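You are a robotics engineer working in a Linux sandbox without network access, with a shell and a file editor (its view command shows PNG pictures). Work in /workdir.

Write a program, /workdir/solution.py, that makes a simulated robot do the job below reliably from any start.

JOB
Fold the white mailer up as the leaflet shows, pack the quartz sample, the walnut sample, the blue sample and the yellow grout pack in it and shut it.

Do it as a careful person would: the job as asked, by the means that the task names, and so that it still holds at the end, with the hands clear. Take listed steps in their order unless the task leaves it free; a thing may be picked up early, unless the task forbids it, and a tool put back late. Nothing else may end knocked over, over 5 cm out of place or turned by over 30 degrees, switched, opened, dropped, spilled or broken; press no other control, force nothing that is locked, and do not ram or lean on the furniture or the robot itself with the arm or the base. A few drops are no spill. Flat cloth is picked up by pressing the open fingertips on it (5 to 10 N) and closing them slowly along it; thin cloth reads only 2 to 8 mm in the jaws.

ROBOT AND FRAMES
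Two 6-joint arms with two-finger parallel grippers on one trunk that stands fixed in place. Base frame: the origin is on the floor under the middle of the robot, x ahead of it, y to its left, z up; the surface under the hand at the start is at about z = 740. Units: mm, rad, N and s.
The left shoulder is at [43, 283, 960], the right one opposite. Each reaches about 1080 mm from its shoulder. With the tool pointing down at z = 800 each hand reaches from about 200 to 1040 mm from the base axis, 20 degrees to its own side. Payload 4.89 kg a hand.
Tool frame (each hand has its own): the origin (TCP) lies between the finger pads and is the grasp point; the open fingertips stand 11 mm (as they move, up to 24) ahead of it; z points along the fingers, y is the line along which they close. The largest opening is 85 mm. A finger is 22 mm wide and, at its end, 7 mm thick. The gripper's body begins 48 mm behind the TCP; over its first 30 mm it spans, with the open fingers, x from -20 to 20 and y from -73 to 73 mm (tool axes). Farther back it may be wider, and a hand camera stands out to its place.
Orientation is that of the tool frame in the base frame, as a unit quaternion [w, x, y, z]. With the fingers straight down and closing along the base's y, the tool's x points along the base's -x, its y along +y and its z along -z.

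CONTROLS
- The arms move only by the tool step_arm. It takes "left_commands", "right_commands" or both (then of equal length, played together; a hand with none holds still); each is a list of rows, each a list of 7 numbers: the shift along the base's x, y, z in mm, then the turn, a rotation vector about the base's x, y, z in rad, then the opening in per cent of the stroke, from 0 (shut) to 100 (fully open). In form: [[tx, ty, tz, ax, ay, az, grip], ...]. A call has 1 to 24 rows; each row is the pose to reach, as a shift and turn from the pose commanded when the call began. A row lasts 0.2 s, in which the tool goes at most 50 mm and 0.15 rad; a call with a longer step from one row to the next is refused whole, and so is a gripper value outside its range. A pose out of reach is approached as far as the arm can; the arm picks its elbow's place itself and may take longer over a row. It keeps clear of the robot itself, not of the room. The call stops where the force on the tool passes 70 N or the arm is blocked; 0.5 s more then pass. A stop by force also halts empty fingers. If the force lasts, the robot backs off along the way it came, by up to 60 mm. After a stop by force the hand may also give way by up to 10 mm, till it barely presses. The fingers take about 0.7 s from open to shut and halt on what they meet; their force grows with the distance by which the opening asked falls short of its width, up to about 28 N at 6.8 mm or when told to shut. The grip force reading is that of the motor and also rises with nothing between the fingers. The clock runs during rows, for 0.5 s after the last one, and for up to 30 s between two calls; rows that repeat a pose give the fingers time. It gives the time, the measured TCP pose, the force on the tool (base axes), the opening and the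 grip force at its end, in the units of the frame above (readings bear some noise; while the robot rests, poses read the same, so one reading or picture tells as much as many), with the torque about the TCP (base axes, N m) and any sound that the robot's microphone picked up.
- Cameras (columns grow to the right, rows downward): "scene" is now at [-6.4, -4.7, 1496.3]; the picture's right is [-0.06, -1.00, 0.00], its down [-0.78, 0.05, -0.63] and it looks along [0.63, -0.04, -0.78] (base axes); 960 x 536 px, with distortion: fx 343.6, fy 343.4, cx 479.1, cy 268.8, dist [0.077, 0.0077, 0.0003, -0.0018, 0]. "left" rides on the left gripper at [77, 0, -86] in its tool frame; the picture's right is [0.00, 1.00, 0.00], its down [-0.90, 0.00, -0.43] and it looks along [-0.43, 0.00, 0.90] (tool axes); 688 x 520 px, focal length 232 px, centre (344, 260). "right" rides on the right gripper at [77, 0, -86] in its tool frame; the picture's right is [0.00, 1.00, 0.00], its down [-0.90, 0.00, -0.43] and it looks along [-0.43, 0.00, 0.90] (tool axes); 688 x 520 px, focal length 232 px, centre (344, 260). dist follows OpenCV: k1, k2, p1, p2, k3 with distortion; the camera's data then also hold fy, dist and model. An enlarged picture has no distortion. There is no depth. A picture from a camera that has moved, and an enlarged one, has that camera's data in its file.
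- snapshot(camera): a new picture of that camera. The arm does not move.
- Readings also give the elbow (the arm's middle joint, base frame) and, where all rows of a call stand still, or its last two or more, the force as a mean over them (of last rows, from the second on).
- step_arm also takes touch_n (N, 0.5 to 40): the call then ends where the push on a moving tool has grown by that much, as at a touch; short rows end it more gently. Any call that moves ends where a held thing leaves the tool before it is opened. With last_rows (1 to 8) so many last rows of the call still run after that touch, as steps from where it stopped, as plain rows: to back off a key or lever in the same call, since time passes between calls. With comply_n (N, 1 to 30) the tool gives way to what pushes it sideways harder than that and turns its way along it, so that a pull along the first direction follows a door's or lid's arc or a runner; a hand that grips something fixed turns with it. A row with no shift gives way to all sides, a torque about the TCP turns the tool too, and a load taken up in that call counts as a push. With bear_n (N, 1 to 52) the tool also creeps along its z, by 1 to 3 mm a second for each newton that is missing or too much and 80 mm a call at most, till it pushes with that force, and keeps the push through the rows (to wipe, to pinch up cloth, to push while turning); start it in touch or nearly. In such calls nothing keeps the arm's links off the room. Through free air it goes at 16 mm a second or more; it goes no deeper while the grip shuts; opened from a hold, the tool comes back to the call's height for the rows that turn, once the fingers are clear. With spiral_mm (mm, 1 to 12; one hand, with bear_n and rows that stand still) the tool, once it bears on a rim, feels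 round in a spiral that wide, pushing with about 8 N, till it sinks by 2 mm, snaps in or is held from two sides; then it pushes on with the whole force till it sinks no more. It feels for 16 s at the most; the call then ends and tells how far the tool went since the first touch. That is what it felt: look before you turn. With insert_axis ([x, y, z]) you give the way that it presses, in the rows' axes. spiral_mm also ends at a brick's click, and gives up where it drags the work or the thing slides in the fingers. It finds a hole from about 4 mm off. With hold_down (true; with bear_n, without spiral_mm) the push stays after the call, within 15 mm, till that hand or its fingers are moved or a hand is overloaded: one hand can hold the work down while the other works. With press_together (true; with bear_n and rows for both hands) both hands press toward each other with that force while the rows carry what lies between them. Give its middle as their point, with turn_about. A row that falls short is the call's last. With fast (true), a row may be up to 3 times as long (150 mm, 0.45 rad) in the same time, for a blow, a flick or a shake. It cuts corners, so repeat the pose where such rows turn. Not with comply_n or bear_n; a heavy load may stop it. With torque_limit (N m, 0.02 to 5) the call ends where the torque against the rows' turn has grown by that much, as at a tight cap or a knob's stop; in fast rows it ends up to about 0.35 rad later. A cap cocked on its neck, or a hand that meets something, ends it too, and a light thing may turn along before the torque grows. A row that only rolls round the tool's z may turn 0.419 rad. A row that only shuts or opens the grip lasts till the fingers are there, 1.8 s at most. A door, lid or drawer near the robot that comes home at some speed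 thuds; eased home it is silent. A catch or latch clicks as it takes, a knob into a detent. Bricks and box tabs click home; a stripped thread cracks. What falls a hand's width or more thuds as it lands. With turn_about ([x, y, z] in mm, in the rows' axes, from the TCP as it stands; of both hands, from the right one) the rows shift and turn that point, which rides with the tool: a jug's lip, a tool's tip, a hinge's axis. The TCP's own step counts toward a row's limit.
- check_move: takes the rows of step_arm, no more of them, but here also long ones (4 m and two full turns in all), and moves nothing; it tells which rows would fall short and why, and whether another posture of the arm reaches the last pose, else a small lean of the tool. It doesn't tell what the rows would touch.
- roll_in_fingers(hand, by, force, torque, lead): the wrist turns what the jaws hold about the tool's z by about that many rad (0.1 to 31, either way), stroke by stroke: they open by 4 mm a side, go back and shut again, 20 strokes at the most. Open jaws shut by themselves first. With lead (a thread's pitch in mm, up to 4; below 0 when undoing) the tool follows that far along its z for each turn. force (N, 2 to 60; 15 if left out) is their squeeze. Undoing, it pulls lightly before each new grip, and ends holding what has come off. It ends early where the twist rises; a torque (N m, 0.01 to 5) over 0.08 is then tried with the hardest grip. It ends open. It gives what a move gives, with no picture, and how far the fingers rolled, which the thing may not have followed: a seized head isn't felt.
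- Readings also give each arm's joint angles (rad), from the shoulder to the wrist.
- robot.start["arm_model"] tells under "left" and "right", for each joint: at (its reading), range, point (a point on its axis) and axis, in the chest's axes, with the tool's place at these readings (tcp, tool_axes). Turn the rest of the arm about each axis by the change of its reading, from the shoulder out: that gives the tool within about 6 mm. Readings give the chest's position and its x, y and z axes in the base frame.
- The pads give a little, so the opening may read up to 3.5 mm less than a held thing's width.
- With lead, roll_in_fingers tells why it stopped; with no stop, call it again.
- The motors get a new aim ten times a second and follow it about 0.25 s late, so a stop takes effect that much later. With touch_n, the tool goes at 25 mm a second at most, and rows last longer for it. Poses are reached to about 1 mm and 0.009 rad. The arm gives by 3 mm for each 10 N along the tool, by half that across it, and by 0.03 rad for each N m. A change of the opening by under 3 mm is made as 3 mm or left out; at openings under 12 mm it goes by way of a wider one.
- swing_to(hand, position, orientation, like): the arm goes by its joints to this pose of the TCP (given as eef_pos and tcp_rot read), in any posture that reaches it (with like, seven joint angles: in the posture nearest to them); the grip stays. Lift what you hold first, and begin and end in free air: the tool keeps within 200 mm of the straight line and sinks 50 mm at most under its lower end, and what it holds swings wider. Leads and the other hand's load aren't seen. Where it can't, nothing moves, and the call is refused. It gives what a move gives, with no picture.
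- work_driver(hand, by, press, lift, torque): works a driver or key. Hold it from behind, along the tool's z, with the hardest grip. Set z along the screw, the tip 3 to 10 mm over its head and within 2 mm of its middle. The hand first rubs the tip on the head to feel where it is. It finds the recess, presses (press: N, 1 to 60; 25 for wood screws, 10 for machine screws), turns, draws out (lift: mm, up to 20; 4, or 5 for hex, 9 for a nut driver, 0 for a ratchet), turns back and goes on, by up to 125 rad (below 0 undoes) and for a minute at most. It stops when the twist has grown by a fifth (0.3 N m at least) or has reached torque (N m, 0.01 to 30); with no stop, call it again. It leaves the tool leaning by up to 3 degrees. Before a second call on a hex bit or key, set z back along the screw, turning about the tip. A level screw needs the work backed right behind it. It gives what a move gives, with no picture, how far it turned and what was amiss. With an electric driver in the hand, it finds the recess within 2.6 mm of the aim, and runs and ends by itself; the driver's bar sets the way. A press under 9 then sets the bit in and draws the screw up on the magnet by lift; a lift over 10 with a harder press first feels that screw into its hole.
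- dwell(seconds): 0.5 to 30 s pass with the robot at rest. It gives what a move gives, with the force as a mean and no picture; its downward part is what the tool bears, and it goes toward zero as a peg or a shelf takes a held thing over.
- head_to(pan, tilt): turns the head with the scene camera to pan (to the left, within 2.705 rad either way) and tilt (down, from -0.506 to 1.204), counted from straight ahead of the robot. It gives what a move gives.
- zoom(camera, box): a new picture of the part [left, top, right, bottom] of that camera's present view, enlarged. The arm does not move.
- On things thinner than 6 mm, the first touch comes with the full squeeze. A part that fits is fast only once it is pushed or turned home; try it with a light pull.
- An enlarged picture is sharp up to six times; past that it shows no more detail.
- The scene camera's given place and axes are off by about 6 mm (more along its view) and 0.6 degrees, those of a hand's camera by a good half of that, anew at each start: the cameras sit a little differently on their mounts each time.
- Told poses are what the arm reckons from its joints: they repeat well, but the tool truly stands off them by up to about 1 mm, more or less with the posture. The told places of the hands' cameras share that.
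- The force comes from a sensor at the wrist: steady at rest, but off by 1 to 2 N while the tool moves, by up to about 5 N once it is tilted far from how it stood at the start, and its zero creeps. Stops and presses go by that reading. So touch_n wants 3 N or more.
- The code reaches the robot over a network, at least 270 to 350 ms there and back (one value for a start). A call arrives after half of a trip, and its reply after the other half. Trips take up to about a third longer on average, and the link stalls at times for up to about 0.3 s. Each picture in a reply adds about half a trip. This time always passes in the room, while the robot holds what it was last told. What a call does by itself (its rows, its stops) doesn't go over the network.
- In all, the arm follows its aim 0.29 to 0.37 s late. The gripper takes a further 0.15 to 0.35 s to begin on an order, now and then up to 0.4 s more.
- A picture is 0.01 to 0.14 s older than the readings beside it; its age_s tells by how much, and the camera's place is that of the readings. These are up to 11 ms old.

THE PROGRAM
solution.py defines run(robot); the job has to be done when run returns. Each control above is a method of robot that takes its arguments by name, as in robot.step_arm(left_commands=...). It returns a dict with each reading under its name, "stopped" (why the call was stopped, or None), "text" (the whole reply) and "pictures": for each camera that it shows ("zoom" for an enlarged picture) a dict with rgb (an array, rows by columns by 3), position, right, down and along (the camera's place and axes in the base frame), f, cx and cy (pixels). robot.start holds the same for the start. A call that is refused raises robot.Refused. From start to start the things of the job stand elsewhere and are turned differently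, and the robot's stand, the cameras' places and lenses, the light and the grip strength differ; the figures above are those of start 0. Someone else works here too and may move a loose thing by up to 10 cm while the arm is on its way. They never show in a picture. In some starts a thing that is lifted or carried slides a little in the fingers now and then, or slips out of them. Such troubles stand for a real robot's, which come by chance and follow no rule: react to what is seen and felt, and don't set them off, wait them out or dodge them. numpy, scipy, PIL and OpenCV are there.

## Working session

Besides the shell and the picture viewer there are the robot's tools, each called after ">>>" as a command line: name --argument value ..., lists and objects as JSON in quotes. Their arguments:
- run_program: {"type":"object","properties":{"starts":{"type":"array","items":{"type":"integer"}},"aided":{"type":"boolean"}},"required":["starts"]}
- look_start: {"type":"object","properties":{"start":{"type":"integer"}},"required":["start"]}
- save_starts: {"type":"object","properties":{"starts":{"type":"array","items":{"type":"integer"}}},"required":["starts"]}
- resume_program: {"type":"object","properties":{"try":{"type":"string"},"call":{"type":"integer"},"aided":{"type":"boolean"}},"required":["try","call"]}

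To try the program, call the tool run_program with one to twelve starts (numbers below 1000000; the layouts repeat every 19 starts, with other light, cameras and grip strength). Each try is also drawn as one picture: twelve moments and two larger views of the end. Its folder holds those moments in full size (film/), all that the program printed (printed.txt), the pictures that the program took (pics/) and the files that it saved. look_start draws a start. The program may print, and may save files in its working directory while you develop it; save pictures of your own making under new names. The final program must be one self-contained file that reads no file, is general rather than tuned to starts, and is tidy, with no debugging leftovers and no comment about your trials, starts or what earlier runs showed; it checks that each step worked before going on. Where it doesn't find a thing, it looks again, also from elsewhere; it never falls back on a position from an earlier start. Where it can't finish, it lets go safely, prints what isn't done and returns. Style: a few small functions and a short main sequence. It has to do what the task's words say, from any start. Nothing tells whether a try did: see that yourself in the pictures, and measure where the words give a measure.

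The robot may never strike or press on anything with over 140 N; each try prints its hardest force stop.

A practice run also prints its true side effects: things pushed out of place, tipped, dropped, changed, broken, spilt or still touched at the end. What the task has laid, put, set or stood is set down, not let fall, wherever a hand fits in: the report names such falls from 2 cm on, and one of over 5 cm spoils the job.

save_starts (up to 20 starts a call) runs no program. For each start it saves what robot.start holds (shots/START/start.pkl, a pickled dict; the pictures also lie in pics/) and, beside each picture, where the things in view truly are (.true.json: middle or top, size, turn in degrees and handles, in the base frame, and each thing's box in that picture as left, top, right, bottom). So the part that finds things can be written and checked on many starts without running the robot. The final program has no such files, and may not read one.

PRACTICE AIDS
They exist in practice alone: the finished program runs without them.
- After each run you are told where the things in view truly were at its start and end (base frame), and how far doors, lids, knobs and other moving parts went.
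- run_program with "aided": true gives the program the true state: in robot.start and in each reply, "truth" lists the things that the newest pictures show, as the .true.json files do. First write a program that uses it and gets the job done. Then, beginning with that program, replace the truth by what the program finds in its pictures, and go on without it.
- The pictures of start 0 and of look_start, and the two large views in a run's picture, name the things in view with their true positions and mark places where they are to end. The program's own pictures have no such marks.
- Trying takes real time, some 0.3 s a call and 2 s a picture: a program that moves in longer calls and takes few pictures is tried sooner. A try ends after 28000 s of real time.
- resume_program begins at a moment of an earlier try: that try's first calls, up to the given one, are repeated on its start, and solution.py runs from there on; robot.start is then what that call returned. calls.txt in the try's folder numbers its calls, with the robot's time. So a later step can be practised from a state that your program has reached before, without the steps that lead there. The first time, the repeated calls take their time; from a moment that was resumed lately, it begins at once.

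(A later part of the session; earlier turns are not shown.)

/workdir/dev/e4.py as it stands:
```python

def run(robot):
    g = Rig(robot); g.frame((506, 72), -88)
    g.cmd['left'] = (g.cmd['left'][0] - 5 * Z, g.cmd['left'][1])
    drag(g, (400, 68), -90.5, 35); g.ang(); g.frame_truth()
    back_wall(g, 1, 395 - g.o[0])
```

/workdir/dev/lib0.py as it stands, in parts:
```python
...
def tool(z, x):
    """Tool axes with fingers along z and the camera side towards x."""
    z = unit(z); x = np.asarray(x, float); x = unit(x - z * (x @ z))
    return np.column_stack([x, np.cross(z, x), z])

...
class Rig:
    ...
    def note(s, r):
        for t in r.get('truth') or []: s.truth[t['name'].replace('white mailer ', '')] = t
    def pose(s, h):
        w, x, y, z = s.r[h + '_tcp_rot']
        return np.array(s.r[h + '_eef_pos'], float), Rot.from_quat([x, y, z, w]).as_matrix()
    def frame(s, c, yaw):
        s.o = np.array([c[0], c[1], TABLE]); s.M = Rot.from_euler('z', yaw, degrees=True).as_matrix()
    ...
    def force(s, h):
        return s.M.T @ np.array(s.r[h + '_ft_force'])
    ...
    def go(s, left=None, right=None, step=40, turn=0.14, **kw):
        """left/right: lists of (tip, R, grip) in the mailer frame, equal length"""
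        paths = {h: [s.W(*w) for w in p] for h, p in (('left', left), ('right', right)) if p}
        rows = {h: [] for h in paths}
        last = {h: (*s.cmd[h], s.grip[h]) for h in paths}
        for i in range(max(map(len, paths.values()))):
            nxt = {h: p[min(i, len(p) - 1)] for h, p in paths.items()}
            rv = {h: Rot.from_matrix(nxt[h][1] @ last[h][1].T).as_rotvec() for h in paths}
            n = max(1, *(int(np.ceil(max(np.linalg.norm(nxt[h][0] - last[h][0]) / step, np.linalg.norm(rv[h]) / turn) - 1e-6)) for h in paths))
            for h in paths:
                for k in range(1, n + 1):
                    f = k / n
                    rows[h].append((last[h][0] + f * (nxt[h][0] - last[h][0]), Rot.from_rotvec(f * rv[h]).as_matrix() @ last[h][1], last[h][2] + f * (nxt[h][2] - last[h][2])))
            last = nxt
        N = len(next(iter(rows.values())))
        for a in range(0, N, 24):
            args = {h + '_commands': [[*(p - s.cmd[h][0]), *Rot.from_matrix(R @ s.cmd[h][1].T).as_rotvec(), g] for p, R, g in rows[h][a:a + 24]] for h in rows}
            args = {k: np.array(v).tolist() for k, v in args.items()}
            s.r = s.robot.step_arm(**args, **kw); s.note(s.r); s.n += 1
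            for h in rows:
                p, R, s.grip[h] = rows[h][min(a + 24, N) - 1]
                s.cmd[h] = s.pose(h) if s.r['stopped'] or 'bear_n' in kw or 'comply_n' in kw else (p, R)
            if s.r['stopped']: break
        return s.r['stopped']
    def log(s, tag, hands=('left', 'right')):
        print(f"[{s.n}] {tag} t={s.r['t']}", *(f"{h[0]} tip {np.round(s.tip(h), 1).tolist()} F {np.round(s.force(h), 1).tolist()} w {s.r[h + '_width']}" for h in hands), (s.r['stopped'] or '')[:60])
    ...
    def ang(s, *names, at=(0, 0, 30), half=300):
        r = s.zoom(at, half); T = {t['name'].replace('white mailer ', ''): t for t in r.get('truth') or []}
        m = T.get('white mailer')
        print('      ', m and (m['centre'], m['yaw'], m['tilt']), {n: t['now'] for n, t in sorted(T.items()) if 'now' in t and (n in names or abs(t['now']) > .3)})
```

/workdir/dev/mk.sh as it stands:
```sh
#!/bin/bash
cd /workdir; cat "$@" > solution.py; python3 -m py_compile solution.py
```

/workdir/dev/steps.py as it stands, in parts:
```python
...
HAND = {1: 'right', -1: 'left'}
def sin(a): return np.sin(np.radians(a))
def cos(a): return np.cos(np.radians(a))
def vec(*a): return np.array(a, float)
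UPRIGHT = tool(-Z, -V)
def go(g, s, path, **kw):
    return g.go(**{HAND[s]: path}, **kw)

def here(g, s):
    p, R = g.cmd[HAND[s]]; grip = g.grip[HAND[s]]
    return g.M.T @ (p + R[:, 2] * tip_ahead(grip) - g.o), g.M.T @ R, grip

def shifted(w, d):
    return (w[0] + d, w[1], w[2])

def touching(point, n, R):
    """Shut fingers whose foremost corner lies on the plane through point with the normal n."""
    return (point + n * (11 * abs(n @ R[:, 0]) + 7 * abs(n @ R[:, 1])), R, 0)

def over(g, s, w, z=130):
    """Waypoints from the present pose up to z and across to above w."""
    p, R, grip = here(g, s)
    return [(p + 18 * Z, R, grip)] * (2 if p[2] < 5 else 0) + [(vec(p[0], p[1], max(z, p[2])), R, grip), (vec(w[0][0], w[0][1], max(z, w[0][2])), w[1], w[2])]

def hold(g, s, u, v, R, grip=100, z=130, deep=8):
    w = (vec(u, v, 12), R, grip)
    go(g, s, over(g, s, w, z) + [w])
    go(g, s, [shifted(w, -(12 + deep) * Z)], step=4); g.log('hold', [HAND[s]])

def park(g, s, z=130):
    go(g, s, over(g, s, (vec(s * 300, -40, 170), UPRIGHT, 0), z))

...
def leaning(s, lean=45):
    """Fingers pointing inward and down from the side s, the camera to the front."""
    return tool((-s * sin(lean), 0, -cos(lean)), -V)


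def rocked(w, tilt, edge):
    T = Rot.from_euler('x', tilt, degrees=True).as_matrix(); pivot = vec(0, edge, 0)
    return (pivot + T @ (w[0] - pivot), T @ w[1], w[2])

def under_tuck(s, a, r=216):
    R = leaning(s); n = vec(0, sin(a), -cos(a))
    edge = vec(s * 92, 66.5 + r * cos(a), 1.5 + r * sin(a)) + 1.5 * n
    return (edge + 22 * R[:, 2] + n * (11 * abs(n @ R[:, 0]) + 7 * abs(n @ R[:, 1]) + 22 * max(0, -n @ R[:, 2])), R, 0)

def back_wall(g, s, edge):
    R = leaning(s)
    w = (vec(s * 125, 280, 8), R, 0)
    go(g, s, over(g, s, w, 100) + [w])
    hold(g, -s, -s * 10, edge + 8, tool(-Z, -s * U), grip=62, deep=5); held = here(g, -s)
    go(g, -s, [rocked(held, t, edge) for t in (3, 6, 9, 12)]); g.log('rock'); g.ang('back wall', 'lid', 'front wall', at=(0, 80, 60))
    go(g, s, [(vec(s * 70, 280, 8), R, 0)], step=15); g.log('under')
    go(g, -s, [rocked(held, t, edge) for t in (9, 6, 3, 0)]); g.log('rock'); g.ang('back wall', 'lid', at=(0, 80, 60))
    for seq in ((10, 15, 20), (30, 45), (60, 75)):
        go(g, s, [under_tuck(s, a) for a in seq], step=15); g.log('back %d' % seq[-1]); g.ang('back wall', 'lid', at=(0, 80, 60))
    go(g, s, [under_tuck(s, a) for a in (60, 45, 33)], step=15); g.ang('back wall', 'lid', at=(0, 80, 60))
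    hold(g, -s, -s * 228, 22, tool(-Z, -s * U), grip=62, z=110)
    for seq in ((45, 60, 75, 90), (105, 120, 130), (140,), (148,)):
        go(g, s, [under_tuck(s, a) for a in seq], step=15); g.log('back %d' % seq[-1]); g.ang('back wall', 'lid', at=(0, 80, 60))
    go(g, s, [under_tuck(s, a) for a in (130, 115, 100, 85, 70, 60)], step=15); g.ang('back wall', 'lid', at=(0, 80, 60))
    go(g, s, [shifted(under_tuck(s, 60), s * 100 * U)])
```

View /workdir/runs/018_start18/film.png

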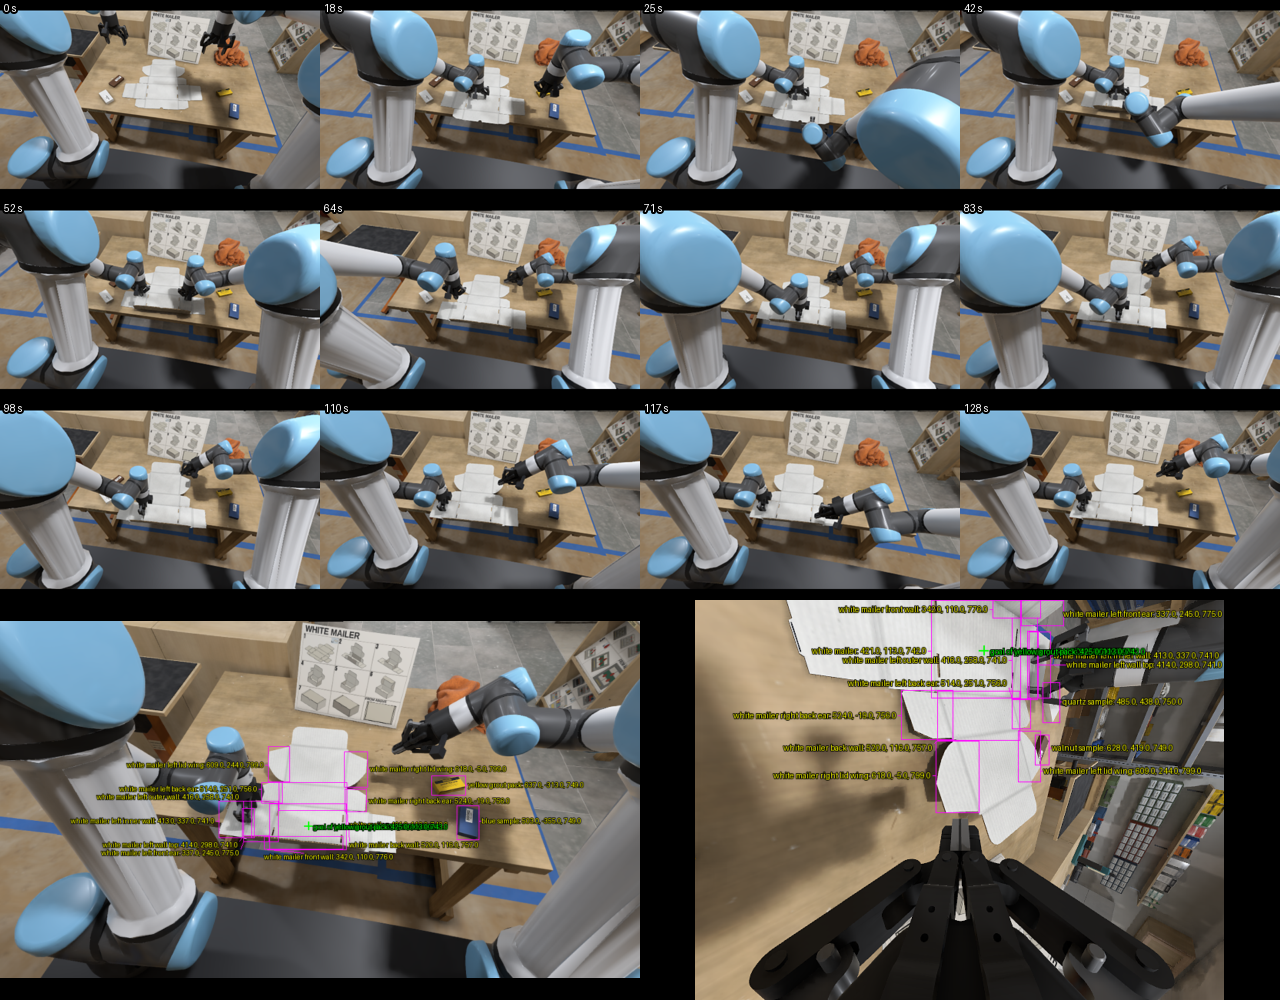

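```bash
cd /workdir && python3 - <<'E'
s=open('dev/steps.py').read()
s=s[:s.index('def under_tuck')]
s+='''
def under_tuck(s, a, r=216):
    R = leaning(s, 52); n = vec(0, sin(a), -cos(a))
    edge = vec(s * 92, 66.5 + r * cos(a), 1.5 + r * sin(a)) + 1.5 * n
    return (edge + 20 * R[:, 2] + n * (11 * abs(n @ R[:, 0]) + 7 * abs(n @ R[:, 1]) + 20 * max(0, -n @ R[:, 2])), R, 0)

def back_wall(g, s, edge):
    R = leaning(s, 52)
    w = (vec(s * 125, 280, 12), R, 0)
    go(g, s, over(g, s, w, 100) + [w])
    hold(g, -s, -s * 10, edge + 8, tool(-Z, -s * U), grip=62, deep=4); held = here(g, -s)
    go(g, -s, [rocked(held, t, edge) for t in (3, 6, 9, 12)]); g.log('rock')
    go(g, s, [(vec(s * 76, 280, 12), R, 0)], step=15); g.log('under')
    go(g, -s, [rocked(held, t, edge) for t in (9, 6, 3, 0)]); g.log('rock')
    go(g, s, [under_tuck(s, a) for a in (10, 20, 30, 45, 60, 75, 88)], step=15); g.log('back'); g.ang('back wall', 'lid', at=(0, 80, 60))
    go(g, s, [under_tuck(s, a) for a in (75, 60, 45, 30, 18)], step=15); g.ang('back wall', 'lid', at=(0, 80, 60))
    hold(g, -s, -s * 232, 25, tool(-Z, -s * U), grip=62, z=110)
    for seq in ((30, 45, 60, 75, 90, 105, 120, 130), (142,), (154,)):
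        go(g, s, [under_tuck(s, a) for a in seq], step=15); g.log('back %d' % seq[-1]); g.ang('back wall', 'lid', at=(0, 80, 60))
    go(g, s, [under_tuck(s, a) for a in (140, 130, 115, 100, 85, 70, 55)], step=15); g.ang('back wall', 'lid', at=(0, 80, 60))
    go(g, s, [shifted(under_tuck(s, 55), s * 140 * U)])
'''
open('dev/steps.py','w').write(s)
open('dev/e4.py','w').write('''
def run(robot):
    g = Rig(robot); g.frame((414, 69), -89)
    back_wall(g, 1, 395 - g.o[0])
''')
E
dev/mk.sh dev/lib0.py dev/steps.py dev/e4.py
```

```text
(no output)
```

>>> resume_program --try "018_start18" --call 22 --aided true

```text
start 18: the program ran to its end; ended at 128 s after 26 calls; force stops 0; side effects: wj mailer left side is still touched; wj mailer left roll is still touched; wj mailer left inner is still touched; picture: runs/019_start18/film.png
truly, at the start (base frame, mm): white mailer middle [591.0, 89.0, 741.0], turned -84.0 degrees; quartz sample middle [485.0, 438.0, 750.0], turned -131.0 degrees; white mailer inside top [595.0, 90.0, 743.0], turned -84.0 degrees; walnut sample middle [628.0, 419.0, 749.0], turned -26.0 degrees; blue sample middle [503.0, -355.0, 749.0], turned -10.0 degrees; yellow grout pack middle [637.0, -313.0, 749.0], turned -66.0 degrees; white mailer right inner wall middle [615.0, -133.0, 741.0], turned to 0.0 degrees (shut 90.0, open 0.0); white mailer right wall top middle [611.0, -94.0, 741.0], turned to 0.0 degrees (shut 90.0, open 0.0); white mailer left inner wall middle [567.0, 312.0, 741.0], turned to 0.0 degrees (shut 90.0, open 0.0); white mailer left back ear middle [678.0, 235.0, 741.0], turned to 0.0 degrees (shut 90.0, open 0.0); white mailer left wall top middle [571.0, 273.0, 741.0], turned to 0.0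 degrees (shut 90.0, open 0.0); white mailer right outer wall middle [606.0, -55.0, 741.0], turned to -0.0 degrees (shut 90.0, open 0.0); white mailer left lid wing middle [782.0, 235.0, 741.0], turned to 0.0 degrees (shut 90.0, open 0.0); white mailer left outer wall middle [575.0, 234.0, 741.0], turned to -0.0 degrees (shut 90.0, open 0.0); white mailer right back ear middle [707.0, -34.0, 741.0], turned to 0.0 degrees (shut 90.0, open 0.0); white mailer right front ear middle [504.0, -56.0, 741.0], turned to -0.0 degrees (shut 90.0, open 0.0)
truly, at the end (base frame, mm): white mailer middle [421.0, 115.0, 742.0], turned -89.0 degrees; quartz sample middle [485.0, 438.0, 750.0], turned -131.0 degrees; white mailer inside top [425.0, 115.0, 743.0], turned -89.0 degrees; walnut sample middle [628.0, 419.0, 749.0], turned -26.0 degrees; blue sample middle [503.0, -355.0, 749.0], turned -10.0 degrees; yellow grout pack middle [637.0, -313.0, 749.0], turned -66.0 degrees; white mailer left wall top middle [419.0, 300.0, 741.0], turned to -0.1 degrees (shut 90.0, open 0.0); white mailer left outer wall middle [419.0, 260.0, 741.0], turned to -0.0 degrees (shut 90.0, open 0.0); white mailer left inner wall middle [419.0, 339.0, 741.0], turned to 0.1 degrees (shut 90.0, open 0.0); white mailer left back ear middle [516.0, 251.0, 759.0], turned to 0.0 degrees (shut 90.0, open 0.0); white mailer left front ear middle [342.0, 250.0, 775.0], turned to -1.0 degrees (shut 90.0, open 0.0); white mailer right lid wing middle [609.0, -8.0, 810.0], turned to 0.0 degrees (shut 90.0, open 0.0); white mailer left lid wing middle [606.0, 242.0, 810.0], turned to 0.0 degrees (shut 90.0, open 0.0); white mailer back wall middle [519.0, 116.0, 760.0], turned to 29.8 degrees (shut 90.0,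 open 0.0); white mailer front wall middle [343.0, 115.0, 776.0], turned to 72.8 degrees (shut 90.0, open 0.0); white mailer right back ear middle [519.0, -19.0, 759.0], turned to 0.0 degrees (shut 90.0, open 0.0)
truly, parts that move: white mailer right inner wall turns from 90 (shut) to 0 (open) degrees: 0 at the start, 0 to 0 on the way, -0 at the end; white mailer right wall top turns from 90 (shut) to 0 (open) degrees: 0 at the start, 0 to 0.1 on the way, 0.1 at the end; white mailer left inner wall turns from 90 (shut) to 0 (open) degrees: 0 at the start, 0 to 0.1 on the way, 0.1 at the end; white mailer left back ear turns from 90 (shut) to 0 (open) degrees: 0 at the start, 0 to 0.1 on the way, 0 at the end; white mailer left wall top turns from 90 (shut) to 0 (open) degrees: 0 at the start, -0.1 to 0.2 on the way, -0.1 at the end; white mailer right outer wall turns from 90 (shut) to 0 (open) degrees: -0 at the start, -0 to -0 on the way, -0 at the end; white mailer left lid wing turns from 90 (shut) to 0 (open) degrees: 0 at the start, 0 to 0 on the way, 0 at the end; white mailer left outer wall turns from 90 (shut) to 0 (open) degrees: -0 at the start, -0 to -0 on the way, -0 at the end
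[4] hold t=70.3 l tip [-9.2, -9.6, 2.5] F [-3.3, -2.4, 17.7] w 54.4 
[5] rock t=72.1 l tip [-9.1, -11.5, 5.1] F [-1.5, -7.9, 19.4] w 55.1 r tip [125.1, 280.1, 12.1] F [1.5, 0.5, -0.1] w 0.0 
[6] under t=74.0 l tip [-9.1, -11.4, 5.1] F [-1.0, -7.6, 19.0] w 55.1 r tip [76.0, 279.7, 11.6] F [1.9, -0.0, 0.0] w 0.0 
[7] rock t=75.8 l tip [-9.0, -9.6, 2.8] F [-2.5, -2.4, 17.1] w 54.0 r tip [76.2, 279.8, 11.4] F [3.0, -0.4, -1.2] w 0.0 
[8] back t=81.5 l tip [-9.0, -8.8, 2.7] F [-2.8, -0.6, 17.0] w 53.6 r tip [75.5, 86.9, 204.2] F [1.0, 2.0, -1.2] w 0.0 
       ([415.0, 69.0, 742.0], -89.0, 1) {'back wall': 81.4, 'front wall': 73.1, 'left front ear': -1.0, 'lid': 9.6, 'right front ear': -1.0}
       ([415.0, 69.0, 741.0], -89.0, 0) {'back wall': 32.9, 'front wall': 73.1, 'left front ear': -1.0, 'lid': 0.4, 'right front ear': -1.0}
[15] hold t=103.7 l tip [-229.0, 26.1, 2.0] F [10.9, -3.0, 26.7] w 56.2 
[17] back 130 t=112.7 l tip [-229.3, 26.1, 1.9] F [10.0, -3.1, 26.7] w 56.2 r tip [75.6, -55.4, 168.2] F [1.3, 0.6, -0.1] w 0.0 
       ([421.0, 115.0, 742.0], -89.0, 0) {'back wall': 29.8, 'front wall': 72.8, 'left front ear': -1.0, 'right front ear': -1.0}
[19] back 142 t=115.0 l tip [-229.3, 26.1, 1.9] F [9.8, -3.1, 26.6] w 56.2 r tip [75.8, -90.0, 139.5] F [1.4, 0.5, 0.0] w 0.0 
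       ([421.0, 115.0, 742.0], -89.0, 0) {'front wall': 72.8, 'left front ear': -1.0, 'right front ear': -1.0}
[21] back 154 t=117.3 l tip [-229.3, 26.1, 1.9] F [9.9, -2.6, 26.5] w 56.2 r tip [75.6, -117.6, 104.5] F [1.3, 0.4, -0.1] w 0.0 
       ([421.0, 115.0, 742.0], -89.0, 0) {'front wall': 72.8, 'left front ear': -1.0, 'right front ear': -1.0}
       ([421.0, 115.0, 742.0], -89.0, 0) {'back wall': 29.8, 'left front ear': -1.0, 'lid': -0.4}
```

```bash
cd /workdir && cat runs/019_start18/calls.txt | sed -n 23,46p | tr '\n' ';'; ls runs/019_start18/film runs/019_start18/pics | tr '\n' ' '
```

```text
23 60.8 s snapshot;24 64.2 s step_arm;25 68.4 s step_arm;26 70.3 s step_arm;27 72.1 s step_arm;28 74.0 s step_arm;29 75.8 s step_arm;30 81.5 s step_arm;31 81.8 s zoom;32 86.9 s step_arm;33 87.3 s zoom;34 88.9 s step_arm;35 94.8 s step_arm;36 100.6 s step_arm;37 103.7 s step_arm;38 109.5 s step_arm;39 112.7 s step_arm;40 113.1 s zoom;41 115.0 s step_arm;42 115.3 s zoom;43 117.3 s step_arm;44 117.7 s zoom;45 123.8 s step_arm;46 125.4 s step_arm;runs/019_start18/film: 00_42s.png 01_51s.png 02_58s.png 03_68s.png 04_74s.png 05_82s.png 06_87s.png 07_95s.png 08_101s.png 09_115s.png 10_124s.png 11_128s.png  runs/019_start18/pics: 033_scene.json 033_scene.png 044_zoom.json 044_zoom.png 047_zoom.json 047_zoom.png 057_zoom.json 057_zoom.png 059_zoom.json 059_zoom.png 062_zoom.json 062_zoom.png 066_zoom.json 066_zoom.png 
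```

```bash
cd /workdir && cat > dev/mont.py <<'E'
import sys
from PIL import Image
out, cols, w = sys.argv[1], int(sys.argv[2]), int(sys.argv[3])
crop=None; fs=sys.argv[4:]
if fs[0].count(',')==3: crop=tuple(map(int,fs[0].split(','))); fs=fs[1:]
ims=[Image.open(f).convert('RGB') for f in fs]
if crop: ims=[i.crop(crop) for i in ims]
ims=[i.resize((w,int(i.height*w/i.width)),Image.LANCZOS) for i in ims]
h=max(i.height for i in ims); rows=-(-len(ims)//cols)
M=Image.new('RGB',(w*cols,h*rows))
for k,i in enumerate(ims): M.paste(i,(k%cols*w,k//cols*h))
M.save(out)
E
python3 -c "
from PIL import Image; print(Image.open('runs/019_start18/film/06_87s.png').size)"; python3 dev/mont.py pics/m.png 2 640 runs/019_start18/film/0[6789]*.png
```

```text
(640, 400)
```

View /workdir/pics/m.png

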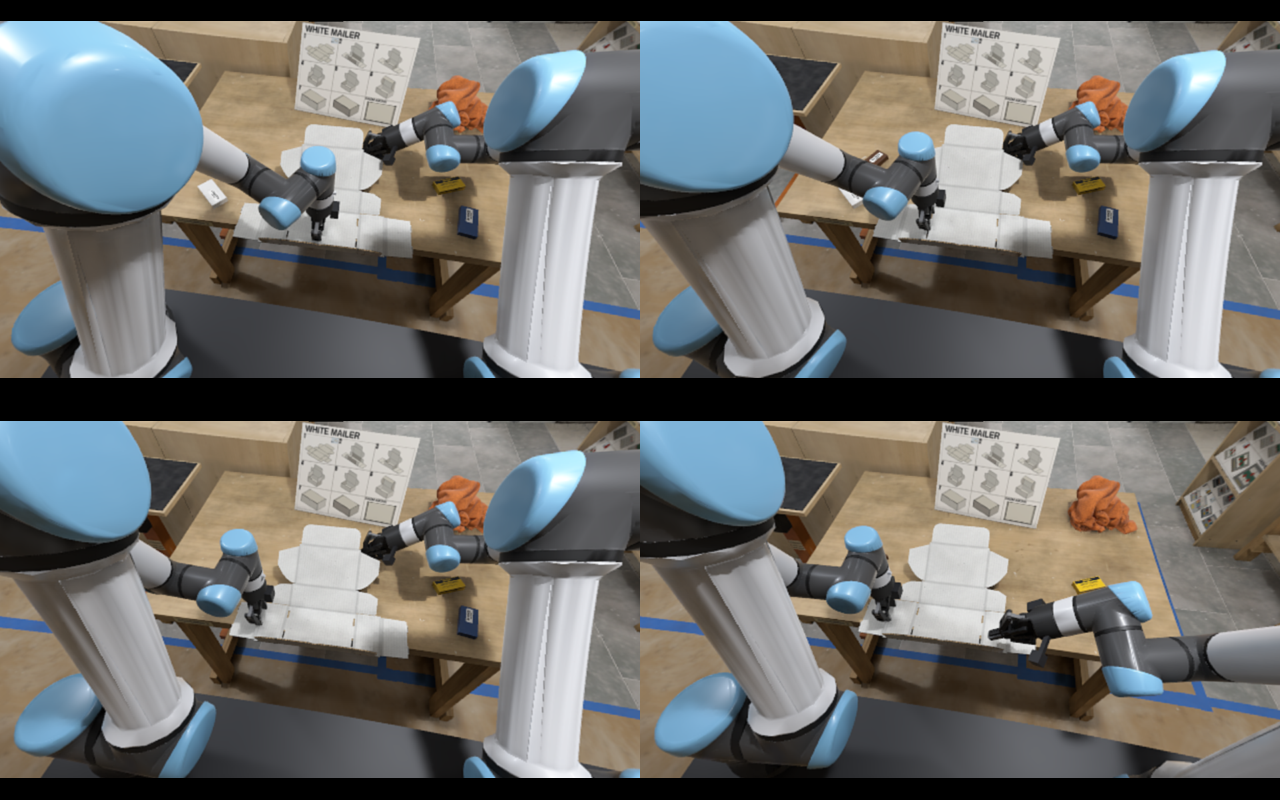

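```bash
cd /workdir && python3 - <<'E'
s=open('dev/lib0.py').read()
s=s.replace("            if s.r['stopped']: break\n","            if s.r['stopped']:\n                print('   STOP', s.n, s.r['stopped'][:300]); break\n")
open('dev/lib0.py','w').write(s)
open('dev/e4.py','w').write('''
def run(robot):
    g = Rig(robot); g.frame((415, 69), -89); s = 1
    w = (vec(-232, 25, 12), tool(-Z, -U), 62)
    go(g, -s, over(g, -s, w, 110) + [w]); g.log('x'); print(g.r['text'])
''')
E
dev/mk.sh dev/lib0.py dev/steps.py dev/e4.py
```

```text
(no output)
```

>>> resume_program --try "019_start18" --call 32 --aided true

```text
start 18: the program ran to its end; ended at 91 s after 2 calls; force stops 0; side effects: none; picture: runs/020_start18/film.png
truly, at the start (base frame, mm): white mailer middle [591.0, 89.0, 741.0], turned -84.0 degrees; quartz sample middle [485.0, 438.0, 750.0], turned -131.0 degrees; white mailer inside top [595.0, 90.0, 743.0], turned -84.0 degrees; walnut sample middle [628.0, 419.0, 749.0], turned -26.0 degrees; blue sample middle [503.0, -355.0, 749.0], turned -10.0 degrees; yellow grout pack middle [637.0, -313.0, 749.0], turned -66.0 degrees; white mailer right inner wall middle [615.0, -133.0, 741.0], turned to 0.0 degrees (shut 90.0, open 0.0); white mailer right wall top middle [611.0, -94.0, 741.0], turned to 0.0 degrees (shut 90.0, open 0.0); white mailer left inner wall middle [567.0, 312.0, 741.0], turned to 0.0 degrees (shut 90.0, open 0.0); white mailer left back ear middle [678.0, 235.0, 741.0], turned to 0.0 degrees (shut 90.0, open 0.0); white mailer left wall top middle [571.0, 273.0, 741.0], turned to 0.0 degrees (shut 90.0, open 0.0); white mailer right outer wall middle [606.0, -55.0, 741.0], turned to -0.0 degrees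 (shut 90.0, open 0.0); white mailer left lid wing middle [782.0, 235.0, 741.0], turned to 0.0 degrees (shut 90.0, open 0.0); white mailer left outer wall middle [575.0, 234.0, 741.0], turned to -0.0 degrees (shut 90.0, open 0.0); white mailer right back ear middle [707.0, -34.0, 741.0], turned to 0.0 degrees (shut 90.0, open 0.0); white mailer right front ear middle [504.0, -56.0, 741.0], turned to -0.0 degrees (shut 90.0, open 0.0)
truly, at the end (base frame, mm): white mailer middle [415.0, 69.0, 742.0], turned -89.0 degrees; quartz sample middle [485.0, 438.0, 750.0], turned -131.0 degrees; white mailer inside top [419.0, 69.0, 743.0], turned -89.0 degrees; walnut sample middle [628.0, 419.0, 749.0], turned -26.0 degrees; blue sample middle [503.0, -355.0, 749.0], turned -10.0 degrees; yellow grout pack middle [637.0, -313.0, 749.0], turned -66.0 degrees; white mailer left inner wall middle [410.0, 293.0, 742.0], turned to 0.0 degrees (shut 90.0, open 0.0); white mailer left wall top middle [411.0, 254.0, 742.0], turned to 0.2 degrees (shut 90.0, open 0.0); white mailer left outer wall middle [412.0, 214.0, 742.0], turned to 0.0 degrees (shut 90.0, open 0.0); white mailer right lid wing middle [600.0, -52.0, 817.0], turned to 0.0 degrees (shut 90.0, open 0.0); white mailer tuck flap middle [679.0, 74.0, 871.0], turned to 0.2 degrees (shut 90.0, open 0.0); white mailer left back ear middle [508.0, 206.0, 761.0], turned to 0.1 degrees (shut 90.0, open 0.0); white mailer lid middle [597.0, 73.0, 817.0], turned to 0.4 degrees (shut 90.0, open 0.0); white mailer left front ear middle [335.0, 202.0, 775.0], turned to -1.0 degrees (shut 90.0, open 0.0); white mailer right back ear middle [514.0, -64.0, 761.0], turned to 0.0 degrees (shut 90.0, open 0.0); white mailer left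 lid wing middle [595.0, 197.0, 817.0], turned to 0.0 degrees (shut 90.0, open 0.0)
truly, parts that move: white mailer right inner wall turns from 90 (shut) to 0 (open) degrees: 0 at the start, 0 to 0 on the way, -0 at the end; white mailer right wall top turns from 90 (shut) to 0 (open) degrees: 0 at the start, 0 to 0.1 on the way, 0.1 at the end; white mailer left inner wall turns from 90 (shut) to 0 (open) degrees: 0 at the start, 0 to 0 on the way, 0 at the end; white mailer left back ear turns from 90 (shut) to 0 (open) degrees: 0 at the start, 0 to 0.1 on the way, 0.1 at the end; white mailer left wall top turns from 90 (shut) to 0 (open) degrees: 0 at the start, 0 to 0.2 on the way, 0.2 at the end; white mailer right outer wall turns from 90 (shut) to 0 (open) degrees: -0 at the start, -0 to -0 on the way, 0 at the end; white mailer left lid wing turns from 90 (shut) to 0 (open) degrees: 0 at the start, 0 to 0 on the way, 0 at the end; white mailer left outer wall turns from 90 (shut) to 0 (open) degrees: -0 at the start, -0 to -0 on the way, 0 at the end
[2] x t=91.3 l tip [-232.8, 24.0, 5.4] F [-0.5, 0.8, 0.2] w 52.6 r tip [75.9, 274.3, 46.1] F [1.6, 0.3, 0.3] w 0.0 
t: 91.3
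left_eef_pos: [434.9, 302.2, 766.0]
left_tcp_rot: [0.0, 0.703, 0.711, 0.0]
left_ft_force: [0.8, 0.5, 0.2]
left_moment: [-0.07, 0.09, 0.0]
left_width: 52.6
left_grip_force: 0.0
left_joint angles: [-0.044, 0.276, 0.0, 2.463, 2.74, 1.571, -1.602]
left_elbow: [176.1, 418.0, 1369.0]
right_eef_pos: [691.0, -21.2, 801.1]
right_tcp_rot: [-0.007, -0.006, 0.899, 0.437]
right_ft_force: [0.3, -1.6, 0.3]
right_moment: [0.09, 0.02, 0.04]
right_width: 0.0
right_grip_force: 27.9
right_joint angles: [0.115, 0.829, 0.0, 1.646, 2.594, 0.672, 0.161]
right_elbow: [370.0, -377.1, 1247.0]
left joints allow a turn about the tool's z of: [1.396, -4.538]
chest position: [0.1, -0.0, 960.1]
chest axes: [[1.0, 0.0, -0.0001], [0.0, 1.0, 0.0], [0.0001, 0.0, 1.0]]
head pan, tilt: [0.154, 0.944]
```

```bash
cd /workdir && python3 - <<'E'
s=open('dev/lib0.py').read()
a=s.index("        for a in range(0, N, 24):"); b=s.index("        return s.r['stopped']")
s=s[:a]+'''        a = 0; retries = 0
        while a < N:
            args = {h + '_commands': [[*(p - s.cmd[h][0]), *Rot.from_matrix(R @ s.cmd[h][1].T).as_rotvec(), g] for p, R, g in rows[h][a:a + 24]] for h in rows}
            args = {k: np.array(v).tolist() for k, v in args.items()}
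            s.r = s.robot.step_arm(**args, **kw); s.note(s.r); s.n += 1
            for h in rows:
                p, R, s.grip[h] = rows[h][min(a + 24, N) - 1]
                s.cmd[h] = s.pose(h) if s.r['stopped'] or 'bear_n' in kw or 'comply_n' in kw else (p, R)
                if np.linalg.norm(s.force(h)) < 4 and np.linalg.norm(s.cmd[h][0] - s.pose(h)[0]) > 3:
                    print('   RESYNC', h, np.round(s.pose(h)[0] - s.cmd[h][0], 1)); s.cmd[h] = s.pose(h)
            if s.r['stopped']:
                print('   STOP', s.n, s.r['stopped'][:300])
                if kw or retries or 'force' in s.r['stopped'] or 'block' in s.r['stopped']: break
                retries += 1; h = next(iter(rows))
                a += int(np.argmin([np.linalg.norm(p - s.cmd[h][0]) + 100 * np.linalg.norm(R - s.cmd[h][1]) for p, R, _ in rows[h][a:a + 24]]))
            else:
                a += 24
'''+s[b:]
open('dev/lib0.py','w').write(s)
open('dev/e4.py','w').write('''
def run(robot):
    g = Rig(robot); g.frame((414, 69), -89)
    back_wall(g, 1, 395 - g.o[0])
''')
E
dev/mk.sh dev/lib0.py dev/steps.py dev/e4.py
```

```text
(no output)
```

>>> resume_program --try "018_start18" --call 22 --aided true

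```text
start 18: the program ran to its end; ended at 119 s after 25 calls; force stops 0; side effects: wj mailer left inner is still touched; picture: runs/021_start18/film.png
truly, at the start (base frame, mm): white mailer middle [591.0, 89.0, 741.0], turned -84.0 degrees; quartz sample middle [485.0, 438.0, 750.0], turned -131.0 degrees; white mailer inside top [595.0, 90.0, 743.0], turned -84.0 degrees; walnut sample middle [628.0, 419.0, 749.0], turned -26.0 degrees; blue sample middle [503.0, -355.0, 749.0], turned -10.0 degrees; yellow grout pack middle [637.0, -313.0, 749.0], turned -66.0 degrees; white mailer right inner wall middle [615.0, -133.0, 741.0], turned to 0.0 degrees (shut 90.0, open 0.0); white mailer right wall top middle [611.0, -94.0, 741.0], turned to 0.0 degrees (shut 90.0, open 0.0); white mailer left inner wall middle [567.0, 312.0, 741.0], turned to 0.0 degrees (shut 90.0, open 0.0); white mailer left back ear middle [678.0, 235.0, 741.0], turned to 0.0 degrees (shut 90.0, open 0.0); white mailer left wall top middle [571.0, 273.0, 741.0], turned to 0.0 degrees (shut 90.0, open 0.0); white mailer right outer wall middle [606.0, -55.0, 741.0], turned to -0.0 degrees (shut 90.0, open 0.0); white mailer left lid wing middle [782.0, 235.0, 741.0], turned to 0.0 degrees (shut 90.0, open 0.0); white mailer left outer wall middle [575.0, 234.0, 741.0], turned to -0.0 degrees (shut 90.0, open 0.0); white mailer right back ear middle [707.0, -34.0, 741.0], turned to 0.0 degrees (shut 90.0, open 0.0); white mailer right front ear middle [504.0, -56.0, 741.0], turned to -0.0 degrees (shut 90.0, open 0.0)
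truly, at the end (base frame, mm): white mailer middle [415.0, 69.0, 742.0], turned -89.0 degrees; quartz sample middle [485.0, 438.0, 750.0], turned -131.0 degrees; white mailer inside top [419.0, 69.0, 743.0], turned -89.0 degrees; walnut sample middle [628.0, 419.0, 749.0], turned -26.0 degrees; blue sample middle [503.0, -355.0, 749.0], turned -10.0 degrees; yellow grout pack middle [637.0, -313.0, 749.0], turned -66.0 degrees; white mailer left inner wall middle [411.0, 293.0, 741.0], turned to 0.3 degrees (shut 90.0, open 0.0); white mailer left wall top middle [411.0, 253.0, 741.0], turned to -0.3 degrees (shut 90.0, open 0.0); white mailer left outer wall middle [412.0, 214.0, 742.0], turned to 0.0 degrees (shut 90.0, open 0.0); white mailer left back ear middle [488.0, 205.0, 776.0], turned to -1.2 degrees (shut 90.0, open 0.0); white mailer left front ear middle [335.0, 202.0, 775.0], turned to -1.0 degrees (shut 90.0, open 0.0); white mailer right lid wing middle [507.0, -54.0, 878.0], turned to 0.0 degrees (shut 90.0, open 0.0); white mailer left lid wing middle [502.0, 195.0, 878.0], turned to 0.0 degrees (shut 90.0, open 0.0); white mailer right back ear middle [493.0, -65.0, 776.0], turned to -1.2 degrees (shut 90.0, open 0.0); white mailer back wall middle [490.0, 70.0, 777.0], turned to 76.6 degrees (shut 90.0, open 0.0); white mailer front wall middle [338.0, 67.0, 776.0], turned to 73.1 degrees (shut 90.0, open 0.0)
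truly, parts that move: white mailer right inner wall turns from 90 (shut) to 0 (open) degrees: 0 at the start, 0 to 0 on the way, -0 at the end; white mailer right wall top turns from 90 (shut) to 0 (open) degrees: 0 at the start, 0 to 0.1 on the way, 0.1 at the end; white mailer left inner wall turns from 90 (shut) to 0 (open) degrees: 0 at the start, 0 to 0.3 on the way, 0.3 at the end; white mailer left back ear turns from 90 (shut) to 0 (open) degrees: 0 at the start, -5.3 to 0.1 on the way, -1.2 at the end; white mailer left wall top turns from 90 (shut) to 0 (open) degrees: 0 at the start, -0.3 to 0.2 on the way, -0.3 at the end; white mailer right outer wall turns from 90 (shut) to 0 (open) degrees: -0 at the start, -0 to -0 on the way, 0 at the end; white mailer left lid wing turns from 90 (shut) to 0 (open) degrees: 0 at the start, 0 to 0 on the way, 0 at the end; white mailer left outer wall turns from 90 (shut) to 0 (open) degrees: -0 at the start, -0 to 0.2 on the way, 0 at the end
[4] hold t=70.3 l tip [-9.4, -9.6, 2.5] F [-3.6, -2.3, 17.7] w 54.4 
[5] rock t=72.8 l tip [-9.4, -11.3, 4.9] F [-2.5, -6.5, 20.5] w 54.7 r tip [124.9, 280.3, 12.4] F [1.2, 0.4, 0.0] w 0.0 
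[6] under t=74.6 l tip [-9.4, -11.3, 4.9] F [-2.7, -6.5, 20.3] w 54.7 r tip [75.5, 279.8, 12.1] F [1.7, 0.7, -0.1] w 0.0 
[7] rock t=76.4 l tip [-9.3, -9.4, 2.9] F [-3.0, -2.2, 19.3] w 54.4 r tip [75.6, 279.8, 12.0] F [2.8, 0.3, -1.4] w 0.0 
[8] back t=82.0 l tip [-9.3, -9.0, 2.9] F [-3.2, -1.0, 19.0] w 54.0 r tip [75.9, 87.2, 204.3] F [1.4, 1.3, -0.7] w 0.0 
       ([415.0, 69.0, 742.0], -89.0, 1) {'back wall': 81.0, 'front wall': 73.1, 'left front ear': -1.0, 'lid': 9.5, 'right front ear': -1.0}
       ([415.0, 69.0, 741.0], -89.0, 0) {'back wall': 32.9, 'front wall': 73.1, 'left front ear': -1.0, 'lid': 0.4, 'right front ear': -1.0}
   STOP 12 stopped in row 3 (left hand): the held thing left the tool; the commanded pose is now the measured one
[14] hold t=94.8 l tip [-232.0, 25.6, 2.4] F [-0.5, -3.0, 27.4] w 55.1 
[16] back 130 t=102.9 l tip [-232.0, 25.6, 2.4] F [-0.7, -3.0, 27.4] w 55.1 r tip [76.5, -55.9, 168.6] F [1.4, 1.6, 0.3] w 0.0 
       ([415.0, 69.0, 742.0], -89.0, 0) {'left front ear': -1.0, 'lid': 6.6, 'right front ear': -1.0}
[18] back 142 t=106.1 l tip [-232.0, 25.6, 2.3] F [-0.5, -2.8, 27.7] w 55.1 r tip [76.4, -89.6, 139.4] F [1.4, 0.9, 1.5] w 0.0 
       ([415.0, 69.0, 742.0], -89.0, 0) {'left back ear': -1.4, 'left front ear': -1.0, 'lid': 9.5, 'right front ear': -1.0}
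[20] back 154 t=108.5 l tip [-232.0, 25.6, 2.3] F [-0.2, -2.7, 27.2] w 55.1 r tip [76.4, -117.3, 104.4] F [0.8, 2.0, 1.1] w 0.0 
       ([415.0, 69.0, 742.0], -89.0, 0) {'front wall': 73.1, 'left back ear': -5.3, 'lid': 22.1, 'right front ear': -1.0, 'tuck flap': 0.8}
       ([415.0, 69.0, 742.0], -89.0, 0) {'left back ear': -1.2, 'left front ear': -1.0, 'lid': 8.1, 'right back ear': -1.2, 'tuck flap': 0.8}
```

```bash
cd /workdir
cat >> dev/steps.py <<'E'

def ear(g, s, e, wall=75, most=155):
    R = leaning(s, 50)
    def push(b, back=0):
        m = vec(0, -e * sin(wall), cos(wall)); n = s * U * sin(b) - m * cos(b)
        hinge = vec(s * 105, e * (66.5 + 24 * cos(wall)), 1.5 + 24 * sin(wall))
        return touching(hinge + 45 * (s * U * cos(b) + m * sin(b)) + (1.5 + back) * n, n, R)
    w = shifted(push(0, 18), s * 45 * U)
    go(g, s, over(g, s, w, 120) + [w, push(0, 18)])
    name = ('left', 'right')[s > 0] + (' front ear', ' back ear')[e > 0]
    for seq in ((0, 15, 30, 45, 60, 75, 90), (105, 120, 135, most)):
        go(g, s, [push(b) for b in seq], step=8); g.log(name); g.ang(name, at=(s * 100, e * 50, 40), half=150)
    go(g, s, [push(b) for b in (135, 115, 95, 75, 60)] + [shifted(push(60), vec(s * 50, 0, 30))], step=10); g.ang(name, at=(s * 100, e * 50, 40), half=150)

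def under_side(s, a, v):
    R = leaning(s, 45); n = vec(s * sin(a), 0, -cos(a))
    edge = vec(s * (108.3 + 149.5 * cos(a)), v, 1.5 + 149.5 * sin(a)) + 1.5 * n
    return (edge + 22 * R[:, 2] + n * (7 * abs(n @ R[:, 1]) + 22 * max(0, -n @ R[:, 2])), R, 0)

def astride(s, inner, outer, z):
    return (vec(s * (inner + outer) / 2, 0, z), UPRIGHT, (outer - inner) / .85)

def side_up(g, s):
    w = shifted(under_side(s, 0, -60), vec(s * 35, 0, -6))
    go(g, s, over(g, s, w, 110) + [w, shifted(w, -s * 35 * U)])
    names = [('left', 'right')[s > 0] + n for n in (' outer wall', ' wall top', ' inner wall')]
    for seq in (((0, -60), (10, -60), (20, -60), (30, -60), (45, -55)), ((60, -30), (75, 0), (88, 0))):
        go(g, s, [under_side(s, *a) for a in seq], step=10); g.log('side'); g.ang(*names, at=(s * 100, 0, 60), half=180)
    go(g, s, [astride(s, 121, 121, 133)] + [astride(s, 121, 121 + w, 133) for w in (15, 30, 45, 60, 72, 72)]); g.log('open')

def side_roll(g, s):
    names = [('left', 'right')[s > 0] + n for n in (' outer wall', ' wall top', ' inner wall')]
    def roll(b, outer):
        u = 105 - 58 * sin(b) + 1.5 * cos(b) + 7 * (b < 90)
        return astride(s, u, outer or u + 72, 76 + 58 * cos(b) + 1.5 * sin(b))
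    for seq in (((0, 0), (15, 0), (30, 0)), ((45, 0), (60, 0)), ((75, 0), (90, 0)), ((105, 117), (120, 112), (130, 111))):
        go(g, s, [roll(*b) for b in seq], step=6); g.log('roll %d' % seq[-1][0]); g.ang(*names, at=(s * 100, 0, 60), half=180)
    for seq in ((66, 72, 78, 84), (88, 92, 96, 100), (104, 104, 104)):
        go(g, s, [astride(s, u, 110.5, 38) for u in seq]); g.log('shut %d' % seq[-1]); print(g.r[HAND[s] + '_grip_force'], [l for l in g.r['text'].split('\n') if 'sound' in l or 'click' in l]); g.ang(*names, at=(s * 100, 0, 60), half=180)
E
cat > dev/e4.py <<'E'

def run(robot):
    g = Rig(robot); g.frame((415, 69), -89)
    for s in (1, -1):
        park(g, s)
        hold(g, -s, -s * 30, 15, UPRIGHT, z=130)
        ear(g, s, -1, 73); ear(g, s, 1, 76)
E
dev/mk.sh dev/lib0.py dev/steps.py dev/e4.py; tail -3 runs/021_start18/calls.txt
```

```text
45 116.6 s step_arm
46 116.9 s zoom
47 119.0 s step_arm
```

>>> resume_program --try "021_start18" --call 47 --aided true

```text
start 18: the program crashed; ended at 178 s after 25 calls; force stops 0; side effects: wj mailer is still touched; picture: runs/022_start18/film.png
truly, at the start (base frame, mm): white mailer middle [591.0, 89.0, 741.0], turned -84.0 degrees; quartz sample middle [485.0, 438.0, 750.0], turned -131.0 degrees; white mailer inside top [595.0, 90.0, 743.0], turned -84.0 degrees; walnut sample middle [628.0, 419.0, 749.0], turned -26.0 degrees; blue sample middle [503.0, -355.0, 749.0], turned -10.0 degrees; yellow grout pack middle [637.0, -313.0, 749.0], turned -66.0 degrees; white mailer right inner wall middle [615.0, -133.0, 741.0], turned to 0.0 degrees (shut 90.0, open 0.0); white mailer right wall top middle [611.0, -94.0, 741.0], turned to 0.0 degrees (shut 90.0, open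 0.0); white mailer left inner wall middle [567.0, 312.0, 741.0], turned to 0.0 degrees (shut 90.0, open 0.0); white mailer left back ear middle [678.0, 235.0, 741.0], turned to 0.0 degrees (shut 90.0, open 0.0); white mailer left wall top middle [571.0, 273.0, 741.0], turned to 0.0 degrees (shut 90.0, open 0.0); white mailer right outer wall middle [606.0, -55.0, 741.0], turned to -0.0 degrees (shut 90.0, open 0.0); white mailer left lid wing middle [782.0, 235.0, 741.0], turned to 0.0 degrees (shut 90.0, open 0.0); white mailer left outer wall middle [575.0, 234.0, 741.0], turned to -0.0 degrees (shut 90.0, open 0.0); white mailer right back ear middle [707.0, -34.0, 741.0], turned to 0.0 degrees (shut 90.0, open 0.0); white mailer right front ear middle [504.0, -56.0, 741.0], turned to -0.0 degrees (shut 90.0, open 0.0)
truly, at the end (base frame, mm): white mailer middle [417.0, 75.0, 741.0], turned -91.0 degrees; quartz sample middle [485.0, 438.0, 750.0], turned -131.0 degrees; white mailer inside top [421.0, 75.0, 743.0], turned -91.0 degrees; walnut sample middle [628.0, 419.0, 749.0], turned -26.0 degrees; blue sample middle [503.0, -355.0, 749.0], turned -10.0 degrees; yellow grout pack middle [637.0, -313.0, 749.0], turned -66.0 degrees; white mailer back wall middle [495.0, 74.0, 776.0], turned to 71.7 degrees (shut 90.0, open 0.0); white mailer right back ear middle [464.0, -37.0, 784.0], turned to 78.5 degrees (shut 90.0, open 0.0); white mailer front wall middle [336.0, 77.0, 774.0], turned to 65.2 degrees (shut 90.0, open 0.0); white mailer right front ear middle [359.0, -37.0, 786.0], turned to 72.6 degrees (shut 90.0, open 0.0); white mailer right outer wall middle [414.0, -69.0, 741.0], turned to 0.0 degrees (shut 90.0, open 0.0); white mailer left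 front ear middle [339.0, 212.0, 773.0], turned to -1.0 degrees (shut 90.0, open 0.0); white mailer right wall top middle [413.0, -109.0, 742.0], turned to 0.1 degrees (shut 90.0, open 0.0); white mailer lid middle [519.0, 73.0, 875.0], turned to 7.8 degrees (shut 90.0, open 0.0); white mailer right lid wing middle [516.0, -52.0, 875.0], turned to -0.0 degrees (shut 90.0, open 0.0); white mailer left inner wall middle [423.0, 300.0, 742.0], turned to 0.3 degrees (shut 90.0, open 0.0)
truly, parts that move: white mailer right inner wall turns from 90 (shut) to 0 (open) degrees: 0 at the start, 0 to 0 on the way, -0 at the end; white mailer right wall top turns from 90 (shut) to 0 (open) degrees: 0 at the start, 0 to 0.1 on the way, 0.1 at the end; white mailer left inner wall turns from 90 (shut) to 0 (open) degrees: 0 at the start, 0 to 0.3 on the way, 0.3 at the end; white mailer left back ear turns from 90 (shut) to 0 (open) degrees: 0 at the start, -5.3 to 0.1 on the way, -1.2 at the end; white mailer left wall top turns from 90 (shut) to 0 (open) degrees: 0 at the start, -0.3 to 0.2 on the way, -0.3 at the end; white mailer right outer wall turns from 90 (shut) to 0 (open) degrees: -0 at the start, -0 to -0 on the way, 0 at the end; white mailer left lid wing turns from 90 (shut) to 0 (open) degrees: 0 at the start, 0 to 0 on the way, 0 at the end; white mailer left outer wall turns from 90 (shut) to 0 (open) degrees: -0 at the start, -0 to 0.2 on the way, 0 at the end
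p [-31.8, 17.3, 2.2] F [-9.3, -0.4, 27.8] w 86.8 r tip [68.9, -45.2, 32.9] F [3.2, 0.7, -0.2] w 0.0 
       ([417.0, 77.0, 741.0], -92.0, 0) {'back wall': 75.2, 'front wall': 65.4, 'left back ear': -1.2, 'left front ear': -1.0, 'right back ear': -1.2, 'right front ear': 138.5}
       ([417.0, 77.0, 741.0], -92.0, 0) {'back wall': 75.2, 'front wall': 65.2, 'left back ear': -1.2, 'left front ear': -1.0, 'right back ear': -1.2, 'right front ear': 72.6}
[13] right back ear t=153.6 l tip [-31.5, 17.3, 2.2] F [-8.4, -0.3, 27.4] w 86.8 r tip [111.1, 28.6, 35.3] F [2.3, 0.9, -0.4] w 0.0 
       ([417.0, 76.0, 741.0], -92.0, 0) {'back wall': 78.1, 'front wall': 65.2, 'left back ear': -1.2, 'right back ear': 80.3, 'right front ear': 72.6}
[15] right back ear t=156.7 l tip [-31.6, 18.0, 2.2] F [-7.9, 1.6, 27.2] w 86.8 r tip [70.8, 43.7, 32.0] F [8.3, -0.6, -0.9] w 0.0 
       ([418.0, 76.0, 741.0], -91.0, 0) {'back wall': 74.1, 'front wall': 65.2, 'left back ear': -1.2, 'lid': 7.9, 'right back ear': 148.6, 'right front ear': 72.6}
       ([418.0, 76.0, 741.0], -91.0, 0) {'back wall': 71.7, 'front wall': 65.2, 'left back ear': -1.2, 'right back ear': 78.6, 'right front ear': 72.6}
   STOP 19 stopped in row 3 (left hand): the held thing left the tool; the commanded pose is now the measured one
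[22] hold t=173.4 r tip [29.6, 14.6, 3.2] F [5.0, -6.1, 27.8] w 85.7 
   RESYNC left [ 10.   60.3 115.1]
   RESYNC left [-52.2  71.9  96.1]
Traceback (most recent call last):
  File "solution.py", line 234, in run
    ear(g, s, -1, 73); ear(g, s, 1, 76)
    ~~~^^^^^^^^^^^^^^
  File "solution.py", line 200, in ear
    go(g, s, [push(b) for b in seq], step=8); g.log(name); g.ang(name, at=(s * 100, e * 50, 40), half=150)
    ~~^^^^^^^^^^^^^^^^^^^^^^^^^^^^^^^^^^^^^^
  File "solution.py", line 103, in go
    return g.go(**{HAND[s]: path}, **kw)
           ~~~~^^^^^^^^^^^^^^^^^^^^^^^^^
  File "solution.py", line 63, in go
    s.r = s.robot.step_arm(**args, **kw); s.note(s.r); s.n += 1
          ~~~~~~~~~~~~~~~~^^^^^^^^^^^^^^
Refused: row 1 steps farther than a row can; nothing moved
```

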